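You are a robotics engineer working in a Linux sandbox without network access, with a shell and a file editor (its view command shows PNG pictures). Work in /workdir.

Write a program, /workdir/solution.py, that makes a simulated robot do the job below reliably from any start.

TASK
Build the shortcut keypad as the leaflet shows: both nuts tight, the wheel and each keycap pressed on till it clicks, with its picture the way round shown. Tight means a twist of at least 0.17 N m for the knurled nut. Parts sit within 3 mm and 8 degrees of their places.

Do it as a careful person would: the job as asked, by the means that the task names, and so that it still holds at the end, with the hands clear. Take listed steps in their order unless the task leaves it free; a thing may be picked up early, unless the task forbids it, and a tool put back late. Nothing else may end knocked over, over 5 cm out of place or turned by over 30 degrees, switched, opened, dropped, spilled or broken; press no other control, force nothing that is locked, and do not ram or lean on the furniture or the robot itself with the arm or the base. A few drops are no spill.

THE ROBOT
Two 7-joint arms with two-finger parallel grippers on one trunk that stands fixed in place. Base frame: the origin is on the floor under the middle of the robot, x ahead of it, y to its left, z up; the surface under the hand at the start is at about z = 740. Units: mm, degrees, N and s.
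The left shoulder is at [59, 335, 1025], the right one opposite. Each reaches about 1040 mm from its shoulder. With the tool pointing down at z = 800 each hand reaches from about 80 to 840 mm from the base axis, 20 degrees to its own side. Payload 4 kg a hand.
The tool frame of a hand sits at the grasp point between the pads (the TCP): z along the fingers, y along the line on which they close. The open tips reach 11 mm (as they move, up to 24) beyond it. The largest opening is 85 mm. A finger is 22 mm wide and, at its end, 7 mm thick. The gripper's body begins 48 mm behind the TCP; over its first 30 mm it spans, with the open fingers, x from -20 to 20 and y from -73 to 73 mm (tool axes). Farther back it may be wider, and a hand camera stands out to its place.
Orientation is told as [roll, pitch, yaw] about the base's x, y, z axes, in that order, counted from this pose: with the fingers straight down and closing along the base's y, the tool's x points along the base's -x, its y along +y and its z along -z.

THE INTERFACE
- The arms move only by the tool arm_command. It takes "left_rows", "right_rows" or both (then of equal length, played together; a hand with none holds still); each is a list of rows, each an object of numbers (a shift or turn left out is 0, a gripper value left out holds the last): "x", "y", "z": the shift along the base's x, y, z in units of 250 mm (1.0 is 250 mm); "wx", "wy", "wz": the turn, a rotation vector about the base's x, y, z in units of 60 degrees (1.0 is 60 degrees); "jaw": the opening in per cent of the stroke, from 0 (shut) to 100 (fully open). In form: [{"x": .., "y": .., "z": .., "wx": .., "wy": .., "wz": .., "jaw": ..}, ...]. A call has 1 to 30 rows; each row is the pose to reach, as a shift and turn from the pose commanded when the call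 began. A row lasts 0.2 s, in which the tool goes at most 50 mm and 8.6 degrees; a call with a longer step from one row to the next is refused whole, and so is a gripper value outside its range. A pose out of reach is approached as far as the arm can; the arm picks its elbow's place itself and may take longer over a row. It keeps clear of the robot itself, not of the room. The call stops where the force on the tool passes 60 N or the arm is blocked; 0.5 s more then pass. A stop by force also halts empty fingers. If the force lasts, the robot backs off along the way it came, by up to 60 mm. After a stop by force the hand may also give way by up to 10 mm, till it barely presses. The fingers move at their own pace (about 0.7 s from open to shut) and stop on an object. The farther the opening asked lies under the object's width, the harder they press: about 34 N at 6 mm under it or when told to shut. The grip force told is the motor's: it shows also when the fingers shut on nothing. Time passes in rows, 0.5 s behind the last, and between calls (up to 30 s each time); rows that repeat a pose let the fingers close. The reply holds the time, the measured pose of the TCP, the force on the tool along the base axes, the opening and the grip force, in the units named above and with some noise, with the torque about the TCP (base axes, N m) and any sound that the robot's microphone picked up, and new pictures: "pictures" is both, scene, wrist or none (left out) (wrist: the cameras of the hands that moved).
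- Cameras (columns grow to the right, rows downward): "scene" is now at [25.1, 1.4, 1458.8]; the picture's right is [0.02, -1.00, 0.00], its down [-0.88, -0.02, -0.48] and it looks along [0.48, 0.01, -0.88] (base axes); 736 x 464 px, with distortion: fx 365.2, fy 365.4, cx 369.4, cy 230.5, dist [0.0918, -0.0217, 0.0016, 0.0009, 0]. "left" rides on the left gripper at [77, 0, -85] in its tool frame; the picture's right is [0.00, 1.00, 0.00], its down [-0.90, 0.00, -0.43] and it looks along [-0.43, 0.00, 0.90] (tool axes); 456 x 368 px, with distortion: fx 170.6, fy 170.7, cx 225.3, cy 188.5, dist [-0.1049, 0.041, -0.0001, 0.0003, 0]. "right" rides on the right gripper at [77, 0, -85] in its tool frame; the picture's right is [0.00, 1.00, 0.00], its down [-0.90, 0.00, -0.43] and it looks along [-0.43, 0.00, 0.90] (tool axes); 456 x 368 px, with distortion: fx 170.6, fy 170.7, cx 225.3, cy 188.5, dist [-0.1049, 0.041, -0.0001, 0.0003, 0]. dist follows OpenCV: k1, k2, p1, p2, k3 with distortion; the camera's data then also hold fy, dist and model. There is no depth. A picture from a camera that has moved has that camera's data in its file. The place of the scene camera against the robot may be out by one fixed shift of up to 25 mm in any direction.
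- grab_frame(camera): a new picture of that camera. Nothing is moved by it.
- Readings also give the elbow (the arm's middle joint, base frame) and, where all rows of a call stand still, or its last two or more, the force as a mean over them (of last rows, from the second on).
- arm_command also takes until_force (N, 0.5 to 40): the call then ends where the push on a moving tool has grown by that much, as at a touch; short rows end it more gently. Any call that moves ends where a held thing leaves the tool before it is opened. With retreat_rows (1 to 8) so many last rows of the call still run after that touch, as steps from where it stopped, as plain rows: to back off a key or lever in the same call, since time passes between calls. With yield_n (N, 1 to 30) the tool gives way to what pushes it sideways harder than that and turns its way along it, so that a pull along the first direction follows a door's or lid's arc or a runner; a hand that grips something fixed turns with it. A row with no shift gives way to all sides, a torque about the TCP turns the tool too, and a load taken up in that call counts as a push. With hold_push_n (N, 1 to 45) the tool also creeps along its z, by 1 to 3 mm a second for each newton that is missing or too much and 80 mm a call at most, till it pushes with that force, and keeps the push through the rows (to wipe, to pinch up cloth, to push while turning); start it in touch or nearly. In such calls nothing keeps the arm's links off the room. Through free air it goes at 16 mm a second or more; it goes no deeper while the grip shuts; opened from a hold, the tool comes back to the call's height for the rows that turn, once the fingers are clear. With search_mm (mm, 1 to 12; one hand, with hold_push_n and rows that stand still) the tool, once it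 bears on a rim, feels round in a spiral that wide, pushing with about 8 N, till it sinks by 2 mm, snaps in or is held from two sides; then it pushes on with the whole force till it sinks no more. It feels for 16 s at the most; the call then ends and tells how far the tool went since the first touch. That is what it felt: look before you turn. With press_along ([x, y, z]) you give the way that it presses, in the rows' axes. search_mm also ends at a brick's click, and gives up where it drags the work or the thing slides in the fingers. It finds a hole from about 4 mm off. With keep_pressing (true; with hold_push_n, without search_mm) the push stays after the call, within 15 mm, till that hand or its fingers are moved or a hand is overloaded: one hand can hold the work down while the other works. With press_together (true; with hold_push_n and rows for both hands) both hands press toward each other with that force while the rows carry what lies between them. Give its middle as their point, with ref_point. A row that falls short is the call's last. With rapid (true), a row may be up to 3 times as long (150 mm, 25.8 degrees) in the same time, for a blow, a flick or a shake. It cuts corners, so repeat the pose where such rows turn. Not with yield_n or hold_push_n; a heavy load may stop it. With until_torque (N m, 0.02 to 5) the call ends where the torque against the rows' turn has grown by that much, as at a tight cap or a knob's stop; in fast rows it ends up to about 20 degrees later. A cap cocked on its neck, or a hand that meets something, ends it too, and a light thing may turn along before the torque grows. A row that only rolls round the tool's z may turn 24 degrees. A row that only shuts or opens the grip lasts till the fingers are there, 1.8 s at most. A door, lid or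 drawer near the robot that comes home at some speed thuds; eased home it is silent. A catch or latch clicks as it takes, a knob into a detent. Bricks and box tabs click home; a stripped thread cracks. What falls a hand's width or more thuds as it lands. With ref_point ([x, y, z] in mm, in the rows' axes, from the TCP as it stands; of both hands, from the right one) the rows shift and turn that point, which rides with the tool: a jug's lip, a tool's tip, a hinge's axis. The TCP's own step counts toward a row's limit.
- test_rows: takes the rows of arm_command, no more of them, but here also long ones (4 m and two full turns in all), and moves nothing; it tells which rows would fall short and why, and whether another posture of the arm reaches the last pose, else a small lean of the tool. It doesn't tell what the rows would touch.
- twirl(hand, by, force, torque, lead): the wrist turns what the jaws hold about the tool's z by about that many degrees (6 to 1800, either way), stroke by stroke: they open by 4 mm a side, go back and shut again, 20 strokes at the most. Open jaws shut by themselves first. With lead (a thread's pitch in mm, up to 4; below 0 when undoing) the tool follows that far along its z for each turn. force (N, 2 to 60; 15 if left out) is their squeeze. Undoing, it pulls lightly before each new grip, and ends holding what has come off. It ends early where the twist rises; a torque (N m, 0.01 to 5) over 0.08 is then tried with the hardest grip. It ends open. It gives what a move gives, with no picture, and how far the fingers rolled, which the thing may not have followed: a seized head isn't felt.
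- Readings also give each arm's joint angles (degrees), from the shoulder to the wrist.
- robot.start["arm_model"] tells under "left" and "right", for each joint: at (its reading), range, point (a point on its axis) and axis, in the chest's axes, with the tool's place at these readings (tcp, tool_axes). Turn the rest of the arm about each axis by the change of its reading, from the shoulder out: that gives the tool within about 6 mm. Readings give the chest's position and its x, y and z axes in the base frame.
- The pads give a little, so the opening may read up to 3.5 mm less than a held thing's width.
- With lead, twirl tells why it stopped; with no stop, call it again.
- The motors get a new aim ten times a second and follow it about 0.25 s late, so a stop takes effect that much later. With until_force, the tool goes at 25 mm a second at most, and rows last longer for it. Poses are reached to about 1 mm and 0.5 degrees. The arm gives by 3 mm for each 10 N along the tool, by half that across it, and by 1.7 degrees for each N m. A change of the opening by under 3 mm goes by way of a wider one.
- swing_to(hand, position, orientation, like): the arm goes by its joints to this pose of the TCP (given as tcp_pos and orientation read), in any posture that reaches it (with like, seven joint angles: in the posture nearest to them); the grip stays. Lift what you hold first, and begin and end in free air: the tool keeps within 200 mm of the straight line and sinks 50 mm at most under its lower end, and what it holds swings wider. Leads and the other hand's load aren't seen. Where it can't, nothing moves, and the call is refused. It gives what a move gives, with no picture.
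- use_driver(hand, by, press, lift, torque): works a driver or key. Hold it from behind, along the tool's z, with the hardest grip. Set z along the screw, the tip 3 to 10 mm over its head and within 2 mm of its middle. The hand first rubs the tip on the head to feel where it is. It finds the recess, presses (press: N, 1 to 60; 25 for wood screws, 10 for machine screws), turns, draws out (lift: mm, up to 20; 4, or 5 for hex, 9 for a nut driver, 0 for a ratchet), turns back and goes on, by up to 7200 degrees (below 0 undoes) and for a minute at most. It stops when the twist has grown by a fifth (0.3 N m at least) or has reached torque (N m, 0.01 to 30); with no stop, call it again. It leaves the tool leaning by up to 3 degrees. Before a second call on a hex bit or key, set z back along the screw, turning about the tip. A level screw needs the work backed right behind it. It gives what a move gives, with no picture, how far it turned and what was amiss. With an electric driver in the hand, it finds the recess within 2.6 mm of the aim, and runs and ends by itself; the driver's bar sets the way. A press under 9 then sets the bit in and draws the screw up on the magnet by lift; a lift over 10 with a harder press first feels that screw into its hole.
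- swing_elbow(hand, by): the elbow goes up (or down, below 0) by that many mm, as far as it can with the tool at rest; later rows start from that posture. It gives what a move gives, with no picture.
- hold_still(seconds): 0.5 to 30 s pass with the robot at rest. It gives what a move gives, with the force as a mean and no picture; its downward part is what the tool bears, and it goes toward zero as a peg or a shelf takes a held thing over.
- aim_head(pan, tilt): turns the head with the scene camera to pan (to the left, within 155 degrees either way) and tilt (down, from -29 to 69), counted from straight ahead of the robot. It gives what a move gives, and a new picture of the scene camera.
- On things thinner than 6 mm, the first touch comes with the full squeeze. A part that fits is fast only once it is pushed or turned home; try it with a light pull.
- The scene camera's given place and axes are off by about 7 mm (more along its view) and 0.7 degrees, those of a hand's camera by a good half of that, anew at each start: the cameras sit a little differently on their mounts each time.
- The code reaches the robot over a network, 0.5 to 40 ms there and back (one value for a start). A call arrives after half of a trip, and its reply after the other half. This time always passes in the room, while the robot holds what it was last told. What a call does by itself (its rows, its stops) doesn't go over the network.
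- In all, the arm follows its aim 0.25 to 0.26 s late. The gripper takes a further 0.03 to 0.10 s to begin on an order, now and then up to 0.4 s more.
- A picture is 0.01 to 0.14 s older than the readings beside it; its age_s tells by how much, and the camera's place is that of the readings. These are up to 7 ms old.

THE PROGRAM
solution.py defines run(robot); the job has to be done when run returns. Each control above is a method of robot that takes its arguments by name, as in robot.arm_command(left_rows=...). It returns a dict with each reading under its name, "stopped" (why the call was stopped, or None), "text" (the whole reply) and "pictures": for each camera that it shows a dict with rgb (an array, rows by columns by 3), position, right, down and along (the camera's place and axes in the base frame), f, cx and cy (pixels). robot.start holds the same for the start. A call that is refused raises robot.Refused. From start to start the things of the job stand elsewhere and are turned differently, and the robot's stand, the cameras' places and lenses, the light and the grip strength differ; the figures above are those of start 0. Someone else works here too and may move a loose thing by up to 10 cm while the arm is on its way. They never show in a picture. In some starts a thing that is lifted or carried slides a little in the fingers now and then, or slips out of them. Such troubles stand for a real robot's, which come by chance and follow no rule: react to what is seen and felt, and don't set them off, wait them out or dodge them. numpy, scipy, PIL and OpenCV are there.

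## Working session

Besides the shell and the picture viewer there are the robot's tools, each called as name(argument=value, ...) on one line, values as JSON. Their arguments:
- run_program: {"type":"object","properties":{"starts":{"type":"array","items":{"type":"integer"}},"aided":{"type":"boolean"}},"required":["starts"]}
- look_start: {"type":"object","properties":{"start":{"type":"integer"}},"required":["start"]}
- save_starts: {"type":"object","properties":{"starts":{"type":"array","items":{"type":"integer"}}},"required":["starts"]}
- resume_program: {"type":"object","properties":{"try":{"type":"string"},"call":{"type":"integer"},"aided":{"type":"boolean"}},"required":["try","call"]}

Start 0 reads:
time_s: 0.0
left_tcp_pos: [506.8, 196.3, 1012.2]
left_orientation: [0.0, 0.0, 0.1]
left_force: [0.2, -0.8, -0.5]
left_ft_torque: [0.0, 0.02, 0.02]
left_grip_width: 85.4
left_grasp_force: 0.0
left_joint angles: [-12.3, 30.4, -47.3, 82.3, 22.4, 77.0, 143.9]
left_elbow: [262.2, 384.5, 1392.2]
right_tcp_pos: [486.3, -243.0, 1035.5]
right_orientation: [0.0, -0.1, 0.0]
right_force: [-0.3, -0.6, -0.2]
right_ft_torque: [0.02, 0.01, 0.01]
right_grip_width: 85.2
right_grasp_force: 0.2
right_joint angles: [-27.2, 29.9, -62.2, 85.3, 26.6, 80.7, 143.8]
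right_elbow: [240.1, -433.6, 1390.9]
chest position: [0.1, 0.0, 1024.7]
chest axes: [[1.0, 0.0004, 0.0], [-0.0004, 1.0, 0.0], [0.0, 0.0, 1.0]]
head pan, tilt: [1.0, 61.3]
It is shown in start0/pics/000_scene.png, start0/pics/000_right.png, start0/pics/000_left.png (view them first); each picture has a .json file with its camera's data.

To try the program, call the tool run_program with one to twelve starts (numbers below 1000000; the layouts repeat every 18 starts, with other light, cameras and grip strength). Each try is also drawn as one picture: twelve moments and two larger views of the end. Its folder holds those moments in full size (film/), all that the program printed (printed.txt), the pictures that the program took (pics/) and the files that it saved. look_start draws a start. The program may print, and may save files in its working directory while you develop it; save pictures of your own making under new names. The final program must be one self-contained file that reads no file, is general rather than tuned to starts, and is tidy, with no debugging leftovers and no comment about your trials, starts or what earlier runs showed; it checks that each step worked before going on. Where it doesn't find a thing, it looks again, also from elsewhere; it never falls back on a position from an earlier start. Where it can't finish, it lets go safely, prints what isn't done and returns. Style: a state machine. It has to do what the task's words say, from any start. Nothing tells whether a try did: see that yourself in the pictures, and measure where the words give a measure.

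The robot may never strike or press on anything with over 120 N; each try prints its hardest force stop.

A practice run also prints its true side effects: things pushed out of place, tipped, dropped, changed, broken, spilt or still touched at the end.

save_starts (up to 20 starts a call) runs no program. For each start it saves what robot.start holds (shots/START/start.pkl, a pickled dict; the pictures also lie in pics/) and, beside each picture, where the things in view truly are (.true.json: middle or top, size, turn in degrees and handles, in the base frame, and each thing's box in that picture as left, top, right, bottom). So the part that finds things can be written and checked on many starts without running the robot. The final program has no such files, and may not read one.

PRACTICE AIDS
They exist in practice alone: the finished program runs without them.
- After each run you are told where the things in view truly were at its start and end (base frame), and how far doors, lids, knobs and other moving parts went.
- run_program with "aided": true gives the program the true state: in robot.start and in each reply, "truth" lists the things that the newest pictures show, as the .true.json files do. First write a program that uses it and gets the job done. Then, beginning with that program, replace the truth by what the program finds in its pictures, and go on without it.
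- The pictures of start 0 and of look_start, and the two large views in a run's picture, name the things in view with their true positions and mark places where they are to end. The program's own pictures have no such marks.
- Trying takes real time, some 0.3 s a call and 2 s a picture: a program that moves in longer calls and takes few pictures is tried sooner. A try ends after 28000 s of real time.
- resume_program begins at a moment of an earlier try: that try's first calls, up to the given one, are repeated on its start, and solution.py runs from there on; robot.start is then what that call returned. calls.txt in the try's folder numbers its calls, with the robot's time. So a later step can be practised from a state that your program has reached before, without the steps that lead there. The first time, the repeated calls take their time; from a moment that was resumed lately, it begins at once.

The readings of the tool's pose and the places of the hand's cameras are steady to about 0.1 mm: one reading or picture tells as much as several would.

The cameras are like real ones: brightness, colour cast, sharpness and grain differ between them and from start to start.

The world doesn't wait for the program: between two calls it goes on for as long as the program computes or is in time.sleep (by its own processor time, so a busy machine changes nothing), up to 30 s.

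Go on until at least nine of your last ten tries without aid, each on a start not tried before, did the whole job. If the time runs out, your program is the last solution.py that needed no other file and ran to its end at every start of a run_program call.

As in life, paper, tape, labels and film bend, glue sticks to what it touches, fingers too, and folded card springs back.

```bash
cd /workdir && ls -laR . | head -50 && cat start0/pics/*.json; nproc; free -g; python3 -c "import cv2,scipy,numpy;print(cv2.__version__,scipy.__version__,numpy.__version__)"
```

```text
.:
total 16
drwxr-xr-x  4 agent agent 4096 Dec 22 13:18 .
drwxr-xr-x 22 root  root  4096 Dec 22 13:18 ..
drwxr-xr-x  2 agent agent 4096 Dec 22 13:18 pics
drwxr-xr-x  3 agent agent 4096 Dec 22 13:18 start0

./pics:
total 8
drwxr-xr-x 2 agent agent 4096 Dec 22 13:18 .
drwxr-xr-x 4 agent agent 4096 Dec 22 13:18 ..

./start0:
total 12
drwxr-xr-x 3 agent agent 4096 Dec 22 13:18 .
drwxr-xr-x 4 agent agent 4096 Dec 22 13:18 ..
drwxr-xr-x 2 agent agent 4096 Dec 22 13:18 pics

./start0/pics:
total 892
drwxr-xr-x 2 agent agent   4096 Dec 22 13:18 .
drwxr-xr-x 3 agent agent   4096 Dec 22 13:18 ..
-rw-r--r-- 1 agent agent    272 Jan  1  1970 000_left.json
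-rw-r--r-- 1 agent agent 224107 Jan  1  1970 000_left.png
-rw-r--r-- 1 agent agent    273 Jan  1  1970 000_right.json
-rw-r--r-- 1 agent agent 222559 Jan  1  1970 000_right.png
-rw-r--r-- 1 agent agent    271 Jan  1  1970 000_scene.json
-rw-r--r-- 1 agent agent 438903 Jan  1  1970 000_scene.png
{"position": [429.2, 195.6, 1097.6], "right": [-0.0014, 1.0, -0.0004], "down": [0.9029, 0.0014, 0.4299], "along": [0.4299, 0.0002, -0.9029], "f": 170.6, "cx": 225.3, "cy": 188.5, "fy": 170.7, "dist": [-0.1049, 0.041, -0.0001, 0.0003, 0], "model": "radial", "age_s": 0.033}{"position": [409.2, -242.6, 1119.2], "right": [-0.0007, 1.0, -0.0001], "down": [0.9023, 0.0007, 0.4311], "along": [0.4311, 0.0002, -0.9023], "f": 170.6, "cx": 225.3, "cy": 188.5, "fy": 170.7, "dist": [-0.1049, 0.041, -0.0001, 0.0003, 0], "model": "radial", "age_s": 0.032}{"position": [25.1, 1.4, 1458.8], "right": [0.0181, -0.9998, 0.0], "down": [-0.8766, -0.0159, -0.4809], "along": [0.4808, 0.0087, -0.8768], "f": 365.2, "cx": 369.4, "cy": 230.5, "fy": 365.4, "dist": [0.0918, -0.0217, 0.0016, 0.0009, 0], "model": "radial", "age_s": 0.018}2
               total        used        free      shared  buff/cache   available
Mem:               3           0           3           0           0           3
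Swap:              0           0           0
4.12.0 1.16.1 2.3.5
```

View /workdir/start0/pics/000_scene.png

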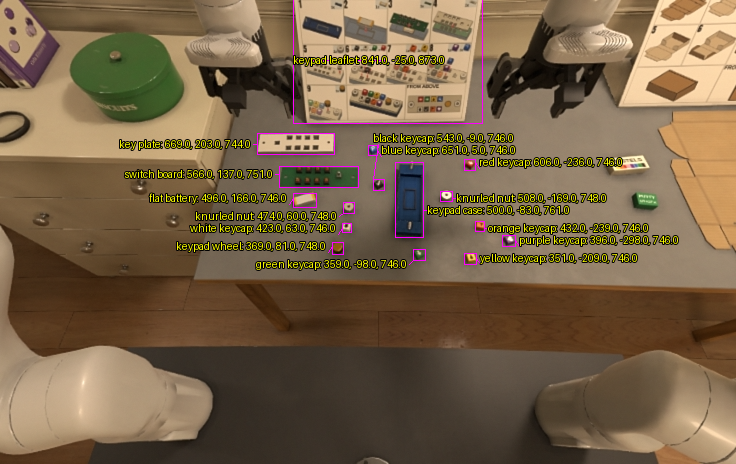

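View /workdir/start0/pics/000_right.png

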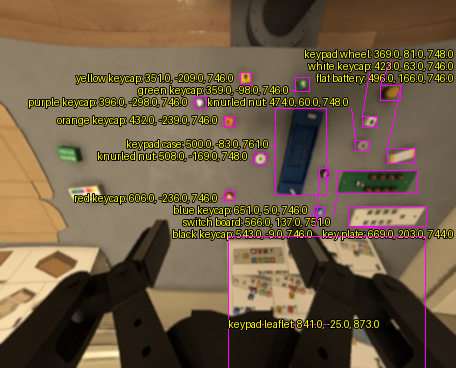

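View /workdir/start0/pics/000_left.png

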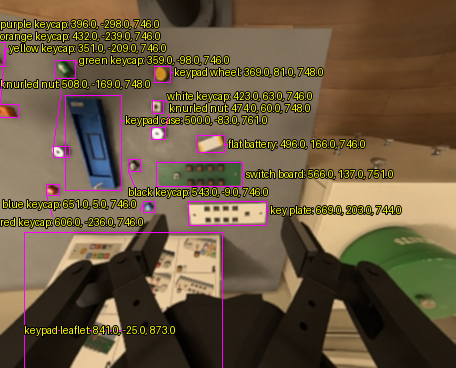

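save_starts(starts=[0,1,2,3,4,5,6,7])

```text
shots/0: start.pkl, pics/000_scene.true.json, pics/000_right.true.json, pics/000_left.true.json
shots/1: start.pkl, pics/000_scene.true.json, pics/000_right.true.json, pics/000_left.true.json
shots/2: start.pkl, pics/000_scene.true.json, pics/000_right.true.json, pics/000_left.true.json
shots/3: start.pkl, pics/000_scene.true.json, pics/000_right.true.json, pics/000_left.true.json
shots/4: start.pkl, pics/000_scene.true.json, pics/000_right.true.json, pics/000_left.true.json
shots/5: start.pkl, pics/000_scene.true.json, pics/000_right.true.json, pics/000_left.true.json
shots/6: start.pkl, pics/000_scene.true.json, pics/000_right.true.json, pics/000_left.true.json
shots/7: start.pkl, pics/000_scene.true.json, pics/000_right.true.json, pics/000_left.true.json
```

look_start(start=1)

```text
time_s: 0.0
left_tcp_pos: [517.2, 167.0, 1017.9]
left_orientation: [0.0, 0.0, 0.0]
left_force: [-0.6, 0.4, 0.3]
left_ft_torque: [-0.04, 0.0, 0.02]
left_grip_width: 85.0
left_grasp_force: 0.1
left_joint angles: [-5.4, 31.4, -42.5, 77.7, 21.1, 78.8, 143.1]
left_elbow: [274.7, 354.4, 1388.4]
right_tcp_pos: [494.5, -225.0, 989.5]
right_orientation: [0.0, 0.0, 0.0]
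right_force: [-0.2, -0.4, 0.5]
right_ft_torque: [-0.04, 0.01, 0.02]
right_grip_width: 85.0
right_grasp_force: 0.0
right_joint angles: [-21.3, 32.0, -55.8, 88.9, 27.1, 73.7, 141.9]
right_elbow: [261.2, -417.6, 1386.2]
chest position: [0.1, -0.0, 1024.8]
chest axes: [[1.0, 0.0004, 0.0], [-0.0004, 1.0, 0.0], [0.0, 0.0, 1.0]]
head pan, tilt: [0.2, 59.1]
pictures: runs/002_start1/pics/000_scene.png, runs/002_start1/pics/000_right.png, runs/002_start1/pics/000_left.png
```

```bash
cd /workdir && cat shots/0/pics/000_scene.true.json; echo; python3 -c "
import pickle
s=pickle.load(open('shots/0/start.pkl','rb'))
for k,v in s.items():
    if k=='pictures':
        for c,p in v.items(): print(c,{a:(b if a!='rgb' else b.shape) for a,b in p.items()})
    else: print(k,v)
"; ls -R shots/0 runs
```

```text
{"time_s": 0.0, "things": [{"name": "keypad case", "centre": [500.0, -83.0, 761.0], "size": [190.0, 58.0, 42.0], "yaw": -4.0, "tilt": 0, "foot_top_z": [740.0, 782.0], "box": [395, 162, 423, 237]}, {"name": "flat battery", "centre": [496.0, 166.0, 746.0], "size": [50.0, 22.0, 12.0], "yaw": 110.0, "tilt": 0, "foot_top_z": [740.0, 752.0], "box": [293, 193, 316, 207]}, {"name": "switch board", "centre": [566.0, 137.0, 751.0], "size": [190.0, 58.0, 22.0], "yaw": -89.0, "tilt": 0, "foot_top_z": [740.0, 762.0], "box": [279, 166, 358, 187]}, {"name": "key plate", "centre": [669.0, 203.0, 744.0], "size": [190.0, 58.0, 8.0], "yaw": 92.0, "tilt": 0, "foot_top_z": [740.0, 748.0], "box": [257, 133, 334, 154]}, {"name": "knurled nut", "centre": [474.0, 60.0, 748.0], "size": [23.0, 23.0, 16.0], "yaw": -157.0, "tilt": 0, "foot_top_z": [740.0, 756.0], "box": [343, 202, 354, 213]}, {"name": "knurled nut", "centre": [508.0, -169.0, 748.0], "size": [23.0, 23.0, 16.0], "yaw": -50.0, "tilt": 0, "foot_top_z":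 [740.0, 756.0], "box": [440, 191, 452, 201]}, {"name": "red keycap", "centre": [606.0, -236.0, 746.0], "size": [18.0, 18.0, 12.0], "yaw": 51.0, "tilt": 0, "foot_top_z": [740.0, 752.0], "box": [464, 159, 475, 170]}, {"name": "green keycap", "centre": [359.0, -98.0, 746.0], "size": [18.0, 18.0, 12.0], "yaw": -152.0, "tilt": 0, "foot_top_z": [740.0, 752.0], "box": [413, 249, 425, 260]}, {"name": "yellow keycap", "centre": [351.0, -209.0, 746.0], "size": [18.0, 18.0, 12.0], "yaw": -79.0, "tilt": 0, "foot_top_z": [740.0, 752.0], "box": [464, 253, 476, 264]}, {"name": "blue keycap", "centre": [651.0, 5.0, 746.0], "size": [18.0, 18.0, 12.0], "yaw": -149.0, "tilt": 0, "foot_top_z": [740.0, 752.0], "box": [368, 145, 377, 155]}, {"name": "white keycap", "centre": [423.0, 63.0, 746.0], "size": [18.0, 18.0, 12.0], "yaw": 81.0, "tilt": 0, "foot_top_z": [740.0, 752.0], "box": [342, 223, 351, 232]}, {"name": "black keycap", "centre": [543.0, -9.0, 746.0], "size": [18.0, 18.0, 12.0], "yaw": -55.0, "tilt": 0, "foot_top_z": [740.0, 752.0], "box": [373, 179, 384, 190]}, {"name": "orange keycap", "centre": [432.0, -239.0, 746.0], "size": [18.0, 18.0, 12.0], "yaw": 169.0, "tilt": 0, "foot_top_z": [740.0, 752.0], "box": [475, 221, 484, 231]}, {"name": "purple keycap", "centre": [396.0, -298.0, 746.0], "size": [18.0, 18.0, 12.0], "yaw": -163.0, "tilt": 0, "foot_top_z": [740.0, 752.0], "box": [502, 235, 515, 246]}, {"name": "keypad wheel", "centre": [369.0, 81.0, 748.0], "size": [22.0, 22.0, 17.0], "yaw": 106.0, "tilt": 0, "foot_top_z": [740.0, 757.0], "box": [332, 242, 343, 254]}, {"name": "keypad leaflet", "centre": [841.0, -25.0, 873.0], "size": [420.0, 193.0, 265.0], "yaw": -89.0, "tilt": 0, "foot_top_z": [740.0, 1005.0], "box": [293, -4, 482, 123]}]}
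stopped None
text time_s: 0.0
left_tcp_pos: [506.8, 196.3, 1012.2]
left_orientation: [0.0, 0.0, 0.1]
left_force: [0.2, -0.8, -0.5]
left_ft_torque: [0.0, 0.02, 0.02]
left_grip_width: 85.4
left_grasp_force: 0.0
left_joint angles: [-12.3, 30.4, -47.3, 82.3, 22.4, 77.0, 143.9]
left_elbow: [262.2, 384.5, 1392.2]
right_tcp_pos: [486.3, -243.0, 1035.5]
right_orientation: [0.0, -0.1, 0.0]
right_force: [-0.3, -0.6, -0.2]
right_ft_torque: [0.02, 0.01, 0.01]
right_grip_width: 85.2
right_grasp_force: 0.2
right_joint angles: [-27.2, 29.9, -62.2, 85.3, 26.6, 80.7, 143.8]
right_elbow: [240.1, -433.6, 1390.9]
chest position: [0.1, 0.0, 1024.7]
chest axes: [[1.0, 0.0004, 0.0], [-0.0004, 1.0, 0.0], [0.0, 0.0, 1.0]]
head pan, tilt: [1.0, 61.3]
time_s 0.0
left_tcp_pos [506.8, 196.3, 1012.2]
left_orientation [0.0, 0.0, 0.1]
left_force [0.2, -0.8, -0.5]
left_ft_torque [0.0, 0.02, 0.02]
left_grip_width 85.4
left_grasp_force 0.0
left_joint angles [-12.3, 30.4, -47.3, 82.3, 22.4, 77.0, 143.9]
left_elbow [262.2, 384.5, 1392.2]
right_tcp_pos [486.3, -243.0, 1035.5]
right_orientation [0.0, -0.1, 0.0]
right_force [-0.3, -0.6, -0.2]
right_ft_torque [0.02, 0.01, 0.01]
right_grip_width 85.2
right_grasp_force 0.2
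right_joint angles [-27.2, 29.9, -62.2, 85.3, 26.6, 80.7, 143.8]
right_elbow [240.1, -433.6, 1390.9]
chest position [0.1, 0.0, 1024.7]
chest axes [[1.0, 0.0004, 0.0], [-0.0004, 1.0, 0.0], [0.0, 0.0, 1.0]]
head pan, tilt [1.0, 61.3]
scene {'position': array([2.5100e+01, 1.4000e+00, 1.4588e+03]), 'right': array([ 0.0181, -0.9998,  0.    ]), 'down': array([-0.8766, -0.0159, -0.4809]), 'along': array([ 0.4808,  0.0087, -0.8768]), 'f': 365.2, 'cx': 369.4, 'cy': 230.5, 'fy': 365.4, 'dist': array([ 0.0918, -0.0217,  0.0016,  0.0009,  0.    ]), 'model': 'radial', 'age_s': 0.018, 'rgb': (464, 736, 3)}
right {'position': array([ 409.2, -242.6, 1119.2]), 'right': array([-7.e-04,  1.e+00, -1.e-04]), 'down': array([9.023e-01, 7.000e-04, 4.311e-01]), 'along': array([ 4.311e-01,  2.000e-04, -9.023e-01]), 'f': 170.6, 'cx': 225.3, 'cy': 188.5, 'fy': 170.7, 'dist': array([-1.049e-01,  4.100e-02, -1.000e-04,  3.000e-04,  0.000e+00]), 'model': 'radial', 'age_s': 0.032, 'rgb': (368, 456, 3)}
left {'position': array([ 429.2,  195.6, 1097.6]), 'right': array([-1.4e-03,  1.0e+00, -4.0e-04]), 'down': array([0.9029, 0.0014, 0.4299]), 'along': array([ 4.299e-01,  2.000e-04, -9.029e-01]), 'f': 170.6, 'cx': 225.3, 'cy': 188.5, 'fy': 170.7, 'dist': array([-1.049e-01,  4.100e-02, -1.000e-04,  3.000e-04,  0.000e+00]), 'model': 'radial', 'age_s': 0.033, 'rgb': (368, 456, 3)}
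arm_model {'left': {'at': [-12.31, 30.38, -47.28, 82.34, 22.41, 76.99, 143.92], 'range': [[-175.0, 175.0], [-126.0, 126.0], [-175.0, 175.0], [2.0, 145.0], [-175.0, 175.0], [-117.0, 117.0], [-175.0, 175.0]], 'point': [[60.0, 330.0, -128.4], [58.9, 335.2, 0.0], [161.4, 364.2, 181.5], [262.4, 381.7, 365.4], [423.5, 257.1, 320.8], [506.9, 196.3, 297.0], [506.8, 196.1, 129.6]], 'axis': [[0.0, 0.0, -1.0], [-0.2131, 0.977, 0.0], [0.4941, 0.1078, 0.8627], [0.4746, 0.7979, -0.3715], [0.7878, -0.5734, -0.225], [0.5884, 0.8085, 0.0], [0.0001, -0.0001, -1.0]], 'slides': [False, False, False, False, False, False, False], 'tcp': [506.8, 196.1, -12.5], 'tool_axes': [[-1.0, -0.0006, -0.0001], [-0.0006, 1.0, -0.0001], [0.0001, -0.0001, -1.0]]}, 'right': {'at': [-27.18, 29.89, -62.24, 85.28, 26.58, 80.71, 143.84], 'range': [[-175.0, 175.0], [-126.0, 126.0], [-175.0, 175.0], [2.0, 145.0], [-175.0, 175.0], [-117.0, 117.0], [-175.0, 175.0]], 'point': [[60.0, -330.0, -128.4], [57.5, -334.8, 0.0], [147.9, -388.3, 182.4], [238.2, -431.3, 367.6], [401.4, -305.2, 337.1], [485.7, -243.4, 320.2], [485.9, -243.2, 152.7]], 'axis': [[0.0, 0.0, 1.0], [0.4567, 0.8896, 0.0], [-0.4433, 0.2276, -0.867], [-0.4698, 0.7648, 0.4409], [-0.7973, -0.582, 0.1599], [-0.5897, 0.8076, -0.0009], [-0.0018, -0.0002, 1.0]], 'slides': [False, False, False, False, False, False, False], 'tcp': [486.2, -243.2, 10.7], 'tool_axes': [[-1.0, 0.0005, -0.0018], [0.0005, 1.0, 0.0002], [0.0018, 0.0002, -1.0]]}}
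runs:
002_start1

runs/002_start1:
pics

runs/002_start1/pics:
000_left.json
000_left.png
000_right.json
000_right.png
000_scene.json
000_scene.png

shots/0:
pics
start.pkl

shots/0/pics:
000_left.json
000_left.png
000_left.true.json
000_right.json
000_right.png
000_right.true.json
000_scene.json
000_scene.png
000_scene.true.json
```

View /workdir/runs/002_start1/pics/000_scene.png

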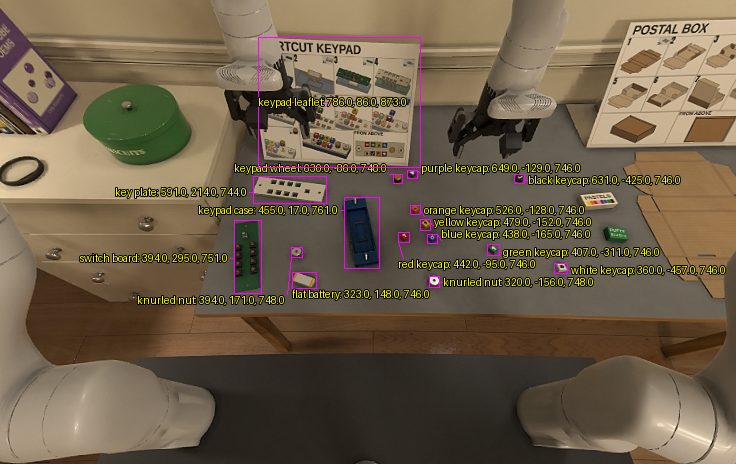

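save_starts(starts=[8,9,10,11,12,13,14,15,16,17,18,19,20,21,22,23,24,25,26,27])

```text
shots/8: start.pkl, pics/000_scene.true.json, pics/000_right.true.json, pics/000_left.true.json
shots/9: start.pkl, pics/000_scene.true.json, pics/000_right.true.json, pics/000_left.true.json
shots/10: start.pkl, pics/000_scene.true.json, pics/000_right.true.json, pics/000_left.true.json
shots/11: start.pkl, pics/000_scene.true.json, pics/000_right.true.json, pics/000_left.true.json
shots/12: start.pkl, pics/000_scene.true.json, pics/000_right.true.json, pics/000_left.true.json
shots/13: start.pkl, pics/000_scene.true.json, pics/000_right.true.json, pics/000_left.true.json
shots/14: start.pkl, pics/000_scene.true.json, pics/000_right.true.json, pics/000_left.true.json
shots/15: start.pkl, pics/000_scene.true.json, pics/000_right.true.json, pics/000_left.true.json
shots/16: start.pkl, pics/000_scene.true.json, pics/000_right.true.json, pics/000_left.true.json
shots/17: start.pkl, pics/000_scene.true.json, pics/000_right.true.json, pics/000_left.true.json
shots/18: start.pkl, pics/000_scene.true.json, pics/000_right.true.json, pics/000_left.true.json
shots/19: start.pkl, pics/000_scene.true.json, pics/000_right.true.json, pics/000_left.true.json
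shots/20: start.pkl, pics/000_scene.true.json, pics/000_right.true.json, pics/000_left.true.json
shots/21: start.pkl, pics/000_scene.true.json, pics/000_right.true.json, pics/000_left.true.json
shots/22: start.pkl, pics/000_scene.true.json, pics/000_right.true.json, pics/000_left.true.json
shots/23: start.pkl, pics/000_scene.true.json, pics/000_right.true.json, pics/000_left.true.json
shots/24: start.pkl, pics/000_scene.true.json, pics/000_right.true.json, pics/000_left.true.json
shots/25: start.pkl, pics/000_scene.true.json, pics/000_right.true.json, pics/000_left.true.json
shots/26: start.pkl, pics/000_scene.true.json, pics/000_right.true.json, pics/000_left.true.json
shots/27: start.pkl, pics/000_scene.true.json, pics/000_right.true.json, pics/000_left.true.json
```

```bash
cd /workdir && python3 -c "
import json,pickle
for s in range(28):
    T={}
    for c in ['left','right','scene']:
        for t in json.load(open(f'shots/{s}/pics/000_{c}.true.json'))['things']:
            T[(t['name'],tuple(t['centre']))]=t
    st=pickle.load(open(f'shots/{s}/start.pkl','rb'))
    if s in (0,1,2,3,4,5,18,19):
      print(s,len(T),' '.join(f\"{t['name'].replace('keypad ','').replace(' keycap','')[:6]}:{t['centre'][0]:.0f},{t['centre'][1]:.0f},{t['yaw']:.0f}\" for t in sorted(T.values(),key=lambda t:t['name'])))
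    print(s,len(T),set((tuple(t['size']),t['tilt'],t['foot_top_z'][0]) for t in T.values() if 'case' in t['name'] or 'leaf' in t['name'] or t['tilt']), [(t['centre'][:2],t['yaw']) for t in sorted(T.values(),key=lambda t:t['name']) if 'case' in t['name'] or 'leaf' in t['name']], st['chest position'])
"
```

```text
0 16 black:543,-9,-55 blue:651,5,-149 flat b:496,166,110 green:359,-98,-152 key pl:669,203,92 case:500,-83,-4 leafle:841,-25,-89 wheel:369,81,106 knurle:474,60,-157 knurle:508,-169,-50 orange:432,-239,169 purple:396,-298,-163 red:606,-236,51 switch:566,137,-89 white:423,63,81 yellow:351,-209,-79
0 16 {((190.0, 58.0, 42.0), 0, 740.0), ((420.0, 193.0, 265.0), 0, 740.0)} [([500.0, -83.0], -4.0), ([841.0, -25.0], -89.0)] [0.1, 0.0, 1024.7]
1 16 black:631,-425,-111 blue:438,-165,36 flat b:323,148,70 green:407,-311,44 key pl:591,214,-98 case:455,17,-170 leafle:786,86,-93 wheel:630,-86,103 knurle:320,-156,-18 knurle:394,171,-19 orange:526,-128,45 purple:649,-129,51 red:442,-95,-136 switch:394,295,12 white:360,-457,-173 yellow:479,-152,127
1 16 {((190.0, 58.0, 42.0), 0, 740.0), ((420.0, 193.0, 265.0), 0, 740.0)} [([455.0, 17.0], -170.0), ([786.0, 86.0], -93.0)] [0.1, -0.0, 1024.8]
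2 16 black:345,-82,-56 blue:323,-210,-162 flat b:286,194,107 green:394,-54,5 key pl:538,294,-88 case:448,80,-90 leafle:717,126,-89 wheel:433,-53,-177 knurle:354,3,-178 knurle:531,24,-143 orange:355,-254,-130 purple:575,17,51 red:588,-76,123 switch:371,340,-90 white:429,-113,143 yellow:541,-97,-156
2 16 {((190.0, 58.0, 42.0), 0, 740.0), ((420.0, 193.0, 265.0), 0, 740.0)} [([448.0, 80.0], -90.0), ([717.0, 126.0], -89.0)] [0.3, -0.0, 1025.0]
3 16 black:414,-305,-24 blue:398,12,-127 flat b:436,107,-67 green:278,-254,-172 key pl:556,277,-84 case:265,-28,96 wheel:507,-34,-13 knurle:494,132,60 knurle:443,-57,17 lid:650,620,-95 orange:485,-97,-119 purple:577,90,63 red:353,-17,-15 switch:355,277,137 white:544,-93,-91 yellow:362,-156,-75
3 16 {((190.0, 58.0, 42.0), 0, 740.0)} [([265.0, -28.0], 96.0)] [-0.1, -0.0, 1024.7]
4 16 black:510,-370,120 blue:318,-265,115 flat b:338,-31,50 green:444,-220,-142 key pl:459,164,-84 case:508,-63,153 wheel:366,-135,85 knurle:263,283,54 knurle:359,167,55 orange:558,36,-139 pastel:498,-600,-84 purple:543,-411,-51 red:506,-273,99 switch:289,129,89 white:581,-240,82 yellow:381,58,81
4 16 {((190.0, 58.0, 42.0), 0, 740.0)} [([508.0, -63.0], 153.0)] [-0.0, 0.1, 1025.0]
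5 16 black:591,-211,106 blue:518,-266,-8 flat b:371,92,-134 green:663,-402,79 key pl:627,251,68 case:534,-7,95 wheel:541,-164,86 knurle:340,163,120 knurle:523,142,131 orange:634,-13,-69 pastel:598,-600,-84 purple:467,-81,-121 red:550,-221,-173 switch:429,254,-166 white:447,6,153 yellow:687,-54,-125
5 16 {((190.0, 58.0, 42.0), 0, 740.0)} [([534.0, -7.0], 95.0)] [0.1, 0.0, 1025.0]
6 16 {((190.0, 58.0, 42.0), 0, 740.0)} [([632.0, -215.0], -108.0)] [0.0, -0.1, 1024.8]
7 16 {((190.0, 58.0, 42.0), 0, 740.0)} [([582.0, 70.0], -162.0)] [-0.2, -0.1, 1024.8]
8 15 {((190.0, 58.0, 42.0), 0, 740.0)} [([429.0, 71.0], 6.0)] [-0.1, -0.1, 1024.7]
9 16 {((190.0, 58.0, 42.0), 0, 740.0), ((420.0, 193.0, 265.0), 0, 740.0)} [([486.0, 80.0], 46.0), ([735.0, 42.0], -82.0)] [-0.1, -0.0, 1024.7]
10 16 {((190.0, 58.0, 42.0), 0, 740.0)} [([467.0, 4.0], -93.0)] [0.0, 0.1, 1024.8]
11 15 {((190.0, 58.0, 42.0), 0, 740.0)} [([536.0, 66.0], -109.0)] [-0.0, 0.2, 1025.0]
12 16 {((190.0, 58.0, 42.0), 0, 740.0), ((420.0, 193.0, 265.0), 0, 740.0)} [([344.0, 26.0], -87.0), ([803.0, 51.0], -84.0)] [0.2, -0.1, 1024.7]
13 16 {((190.0, 58.0, 42.0), 0, 740.0), ((420.0, 193.0, 265.0), 0, 740.0)} [([434.0, 40.0], 109.0), ([743.0, 81.0], -88.0)] [0.1, 0.1, 1024.8]
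14 16 {((190.0, 58.0, 42.0), 0, 740.0), ((420.0, 193.0, 265.0), 0, 740.0)} [([473.0, -37.0], -18.0), ([788.0, -60.0], -88.0)] [-0.1, 0.1, 1024.7]
15 16 {((190.0, 58.0, 42.0), 0, 740.0), ((420.0, 193.0, 265.0), 0, 740.0)} [([431.0, -19.0], -90.0), ([724.0, -94.0], -98.0)] [-0.0, 0.1, 1024.8]
16 16 {((190.0, 58.0, 42.0), 0, 740.0), ((420.0, 193.0, 265.0), 0, 740.0)} [([446.0, 49.0], -91.0), ([742.0, 113.0], -90.0)] [-0.2, 0.1, 1024.9]
17 16 {((190.0, 58.0, 42.0), 0, 740.0), ((420.0, 193.0, 265.0), 0, 740.0)} [([490.0, -117.0], -4.0), ([860.0, -1.0], -89.0)] [-0.1, 0.2, 1024.5]
18 16 black:543,-9,-55 blue:651,5,-149 flat b:496,166,110 green:359,-98,-152 key pl:669,203,92 case:500,-83,-4 leafle:841,-25,-89 wheel:369,81,106 knurle:474,60,-157 knurle:508,-169,-50 orange:432,-239,169 purple:396,-298,-163 red:606,-236,51 switch:566,137,-89 white:423,63,81 yellow:351,-209,-79
18 16 {((190.0, 58.0, 42.0), 0, 740.0), ((420.0, 193.0, 265.0), 0, 740.0)} [([500.0, -83.0], -4.0), ([841.0, -25.0], -89.0)] [0.1, -0.1, 1024.9]
19 16 black:631,-425,-111 blue:438,-165,36 flat b:323,148,70 green:407,-311,44 key pl:591,214,-98 case:455,17,-170 leafle:786,86,-93 wheel:630,-86,103 knurle:320,-156,-18 knurle:394,171,-19 orange:526,-128,45 purple:649,-129,51 red:442,-95,-136 switch:394,295,12 white:360,-457,-173 yellow:479,-152,127
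19 16 {((190.0, 58.0, 42.0), 0, 740.0), ((420.0, 193.0, 265.0), 0, 740.0)} [([455.0, 17.0], -170.0), ([786.0, 86.0], -93.0)] [0.0, 0.2, 1024.9]
20 16 {((190.0, 58.0, 42.0), 0, 740.0), ((420.0, 193.0, 265.0), 0, 740.0)} [([448.0, 80.0], -90.0), ([717.0, 126.0], -89.0)] [-0.0, 0.0, 1024.8]
21 16 {((190.0, 58.0, 42.0), 0, 740.0), ((420.0, 193.0, 265.0), 0, 740.0)} [([265.0, -28.0], 96.0), ([749.0, 3.0], -81.0)] [0.0, -0.1, 1024.7]
22 16 {((190.0, 58.0, 42.0), 0, 740.0), ((420.0, 193.0, 265.0), 0, 740.0)} [([508.0, -63.0], 153.0), ([758.0, -76.0], -89.0)] [0.1, -0.0, 1024.9]
23 16 {((190.0, 58.0, 42.0), 0, 740.0), ((420.0, 193.0, 265.0), 0, 740.0)} [([534.0, -7.0], 95.0), ([827.0, 31.0], -87.0)] [-0.0, 0.0, 1024.8]
24 16 {((190.0, 58.0, 42.0), 0, 740.0)} [([632.0, -215.0], -108.0)] [0.1, 0.1, 1024.9]
25 16 {((190.0, 58.0, 42.0), 0, 740.0)} [([582.0, 70.0], -162.0)] [0.0, 0.0, 1024.8]
26 16 {((190.0, 58.0, 42.0), 0, 740.0), ((420.0, 193.0, 265.0), 0, 740.0)} [([429.0, 71.0], 6.0), ([786.0, -14.0], -85.0)] [0.1, -0.1, 1024.9]
27 16 {((190.0, 58.0, 42.0), 0, 740.0), ((420.0, 193.0, 265.0), 0, 740.0)} [([486.0, 80.0], 46.0), ([735.0, 42.0], -82.0)] [-0.0, 0.1, 1024.8]
```

```bash
cd /workdir && mkdir -p tmp && python3 -c "
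import cv2,numpy as np,pickle
ims=[]
for s in range(18):
    st=pickle.load(open(f'shots/{s}/start.pkl','rb'))
    im=st['pictures']['scene']['rgb'][:370,60:700,::-1].copy()
    cv2.putText(im,str(s),(5,360),0,0.8,(0,255,255),2)
    ims.append(im)
for k in range(2):
    cv2.imwrite(f'tmp/lay{k}.png',np.vstack([np.hstack(ims[k*9+i*3:k*9+i*3+3]) for i in range(3)]))
"
```

```text
(no output)
```

View /workdir/tmp/lay0.png

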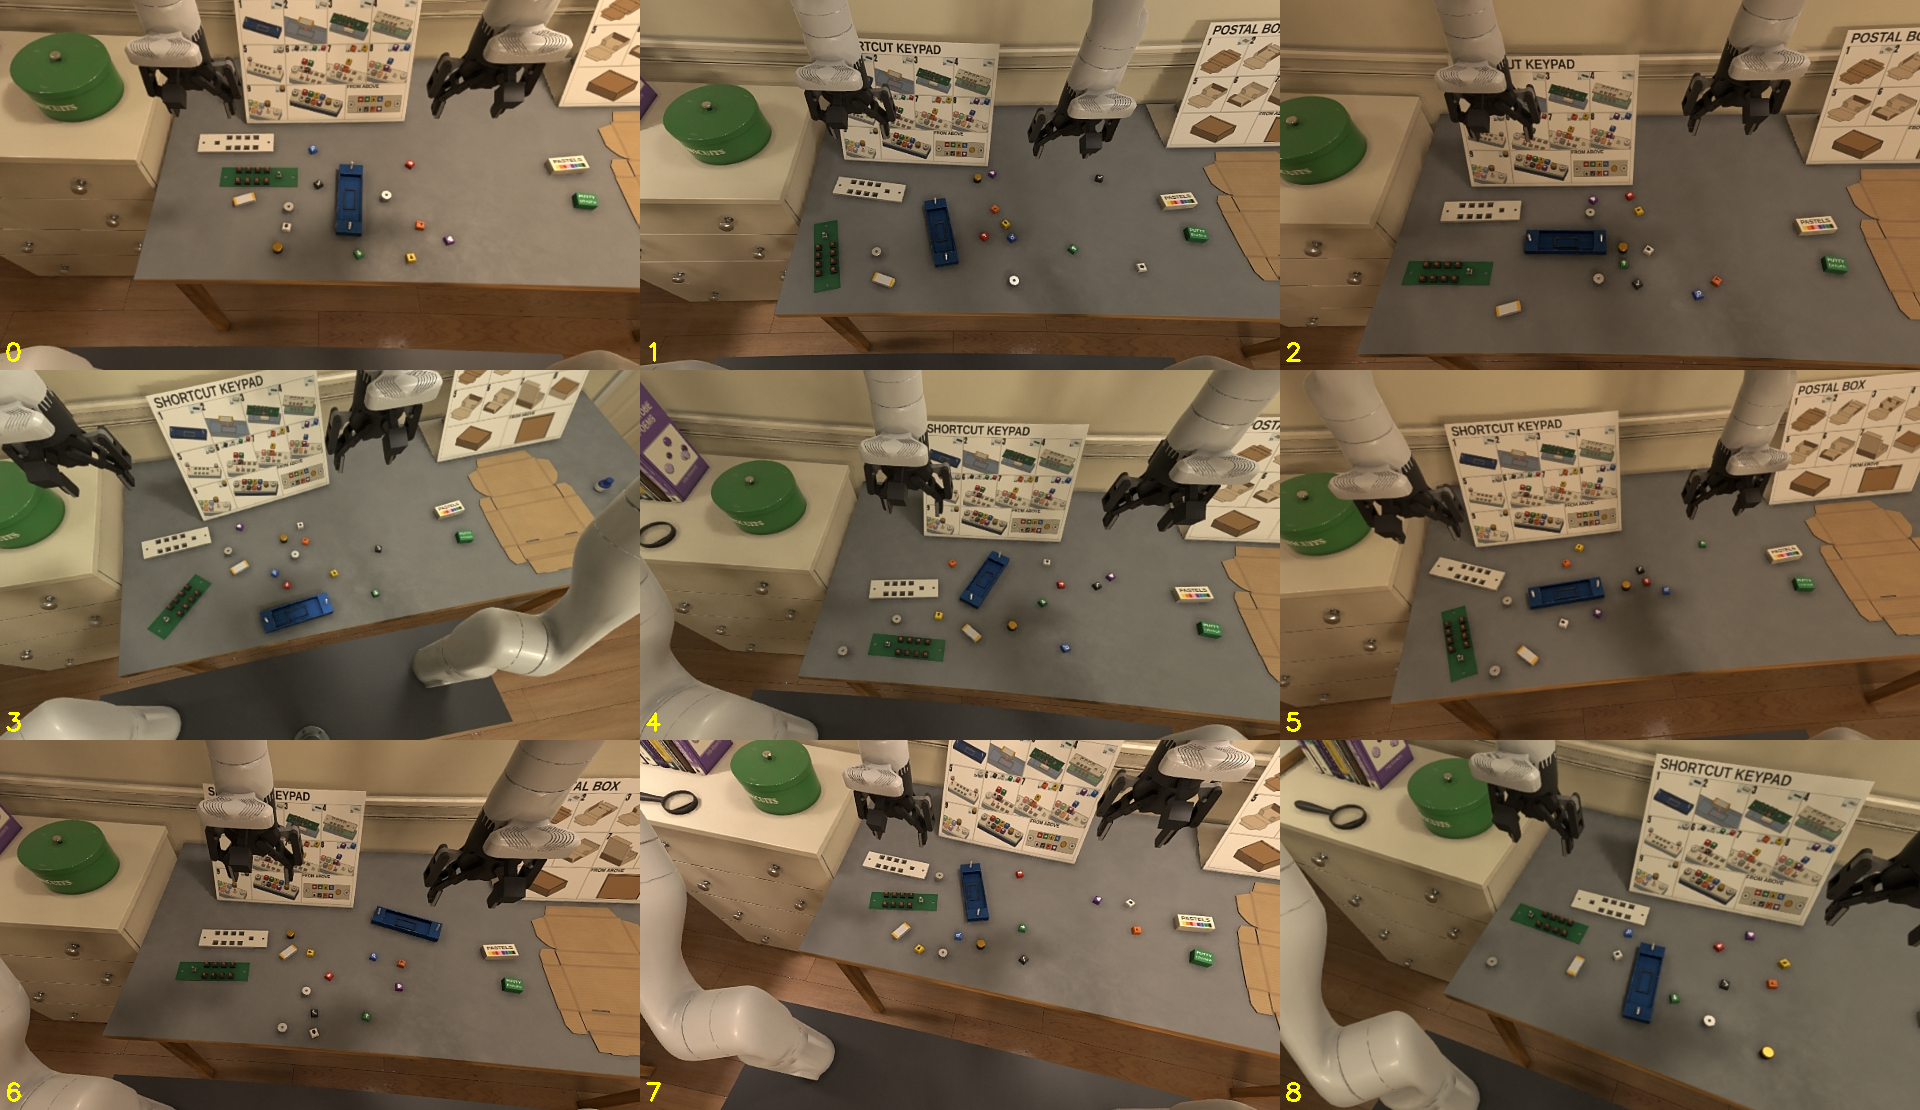

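View /workdir/tmp/lay1.png

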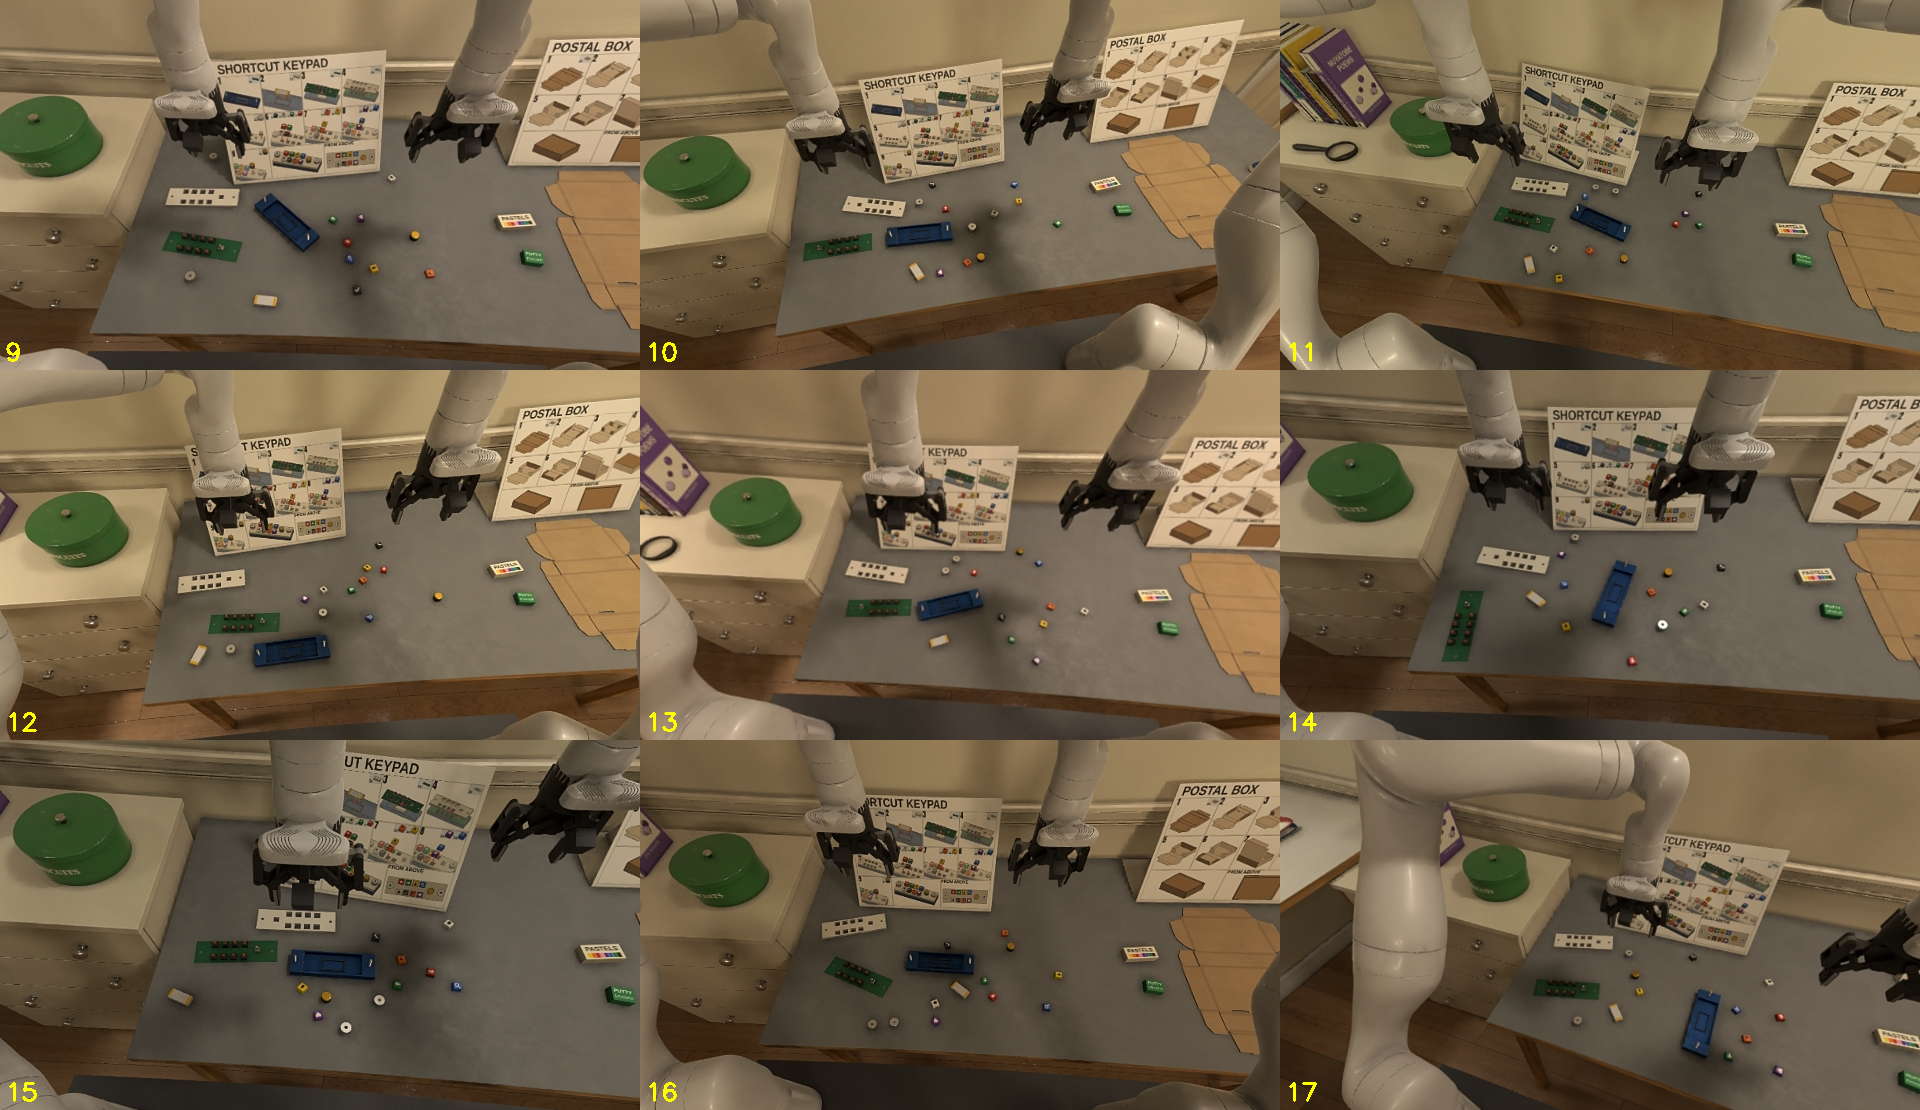

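```bash
cd /workdir && mkdir -p dev && cat > dev/base.py <<'EOF'
import numpy as np, pickle, cv2
from scipy.spatial.transform import Rotation as Rot
R0=np.diag([-1.,1.,-1.])
def rz(a): return Rot.from_euler('z',a,degrees=True).as_matrix()
def ry(a): return Rot.from_euler('y',a,degrees=True).as_matrix()
def down(yaw=0,pitch=0): return rz(yaw)@ry(pitch)@R0
class Arm:
    def __init__(s,robot,side):
        s.r=robot; s.side=side; s.take(robot.start); s.sync()
    def take(s,rep):
        s.last=rep
        if s.side+'_tcp_pos' in rep:
            s.p=np.array(rep[s.side+'_tcp_pos'],float)
            s.R=Rot.from_euler('xyz',rep[s.side+'_orientation'],degrees=True).as_matrix()@R0
    def sync(s): s.cp=s.p.copy(); s.cR=s.R.copy()
    def go(s,p,R=None,jaw=None,step=40,hold=0,verbose=False,**kw):
        p=np.array(p,float); R=s.cR if R is None else R
        d=p-s.cp; w=Rot.from_matrix(R@s.cR.T).as_rotvec(degrees=True)
        n=int(max(1,np.ceil(np.linalg.norm(d)/step),np.ceil(np.linalg.norm(w)/8.4)))
        rows=[]
        for i in list(range(1,n+1))+[n]*hold:
            f=i/n
            row=dict(zip(['x','y','z','wx','wy','wz'],map(float,np.r_[d*f/250,w*f/60])))
            if jaw is not None: row['jaw']=jaw/85*100
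            rows.append(row)
        rep=s.r.arm_command(**{s.side+'_rows':rows},**kw)
        s.take(rep); s.cp=p; s.cR=R
        if rep['stopped'] or 'hold_push_n' in kw: s.sync()
        if verbose or rep['stopped']: print('>>',p,kw,'\n',rep['text'])
        return rep
    def shot(s,name):
        rep=s.r.grab_frame(camera=s.side)
        pickle.dump(dict(pic=rep['pictures'][s.side],p=s.p,R=s.R,truth=rep.get('truth')),open(name+'.pkl','wb'))
        return rep
EOF
cat dev/base.py > solution.py; cat >> solution.py <<'EOF'
def run(robot):
    print(robot.start['truth'])
    L=Arm(robot,'left'); A=Arm(robot,'right')
    L.go([400,350,1050],verbose=True)
    A.go([560,-25,930],down(0,-37))
    r=A.shot('leaf0'); print(r['text'], r.keys())
    k=1
    for z,x in [(900,770),(830,730),(785,690)]:
        for y in [120,20,-70,-170]:
            A.go([x,y,z],down(0,-37 if z>800 else -25)); A.shot(f'leaf{k}'); k+=1
    A.go([600,-100,900],down(0,0))
    for n,(x,y) in dict(case=(500,-83),red=(606,-236),green=(359,-98),yellow=(351,-209),blue=(651,5),white=(423,63),black=(543,-9),orange=(432,-239),purple=(396,-298),wheel=(369,81),nut=(508,-169)).items():
        A.go([x,y,820],down(0,0)); A.shot(n+'_a')
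        if n!='case':
            A.go([x,y,775 if n!='black' else 785],down(0,0)); A.shot(n+'_b'); A.go([x,y,820])
    A.go([450,-350,1000])
    for n,(x,y) in dict(board=(566,137),plate=(669,203),battery=(496,166)).items():
        L.go([x,y,850],down(0,0)); L.shot(n+'_a')
        L.go([x,y,785],down(0,0)); L.shot(n+'_b'); L.go([x,y,820])
    L.go([400,350,1050])
    r=robot.aim_head(pan=0,tilt=50); print(r['text'])
EOF
```

```text
(no output)
```

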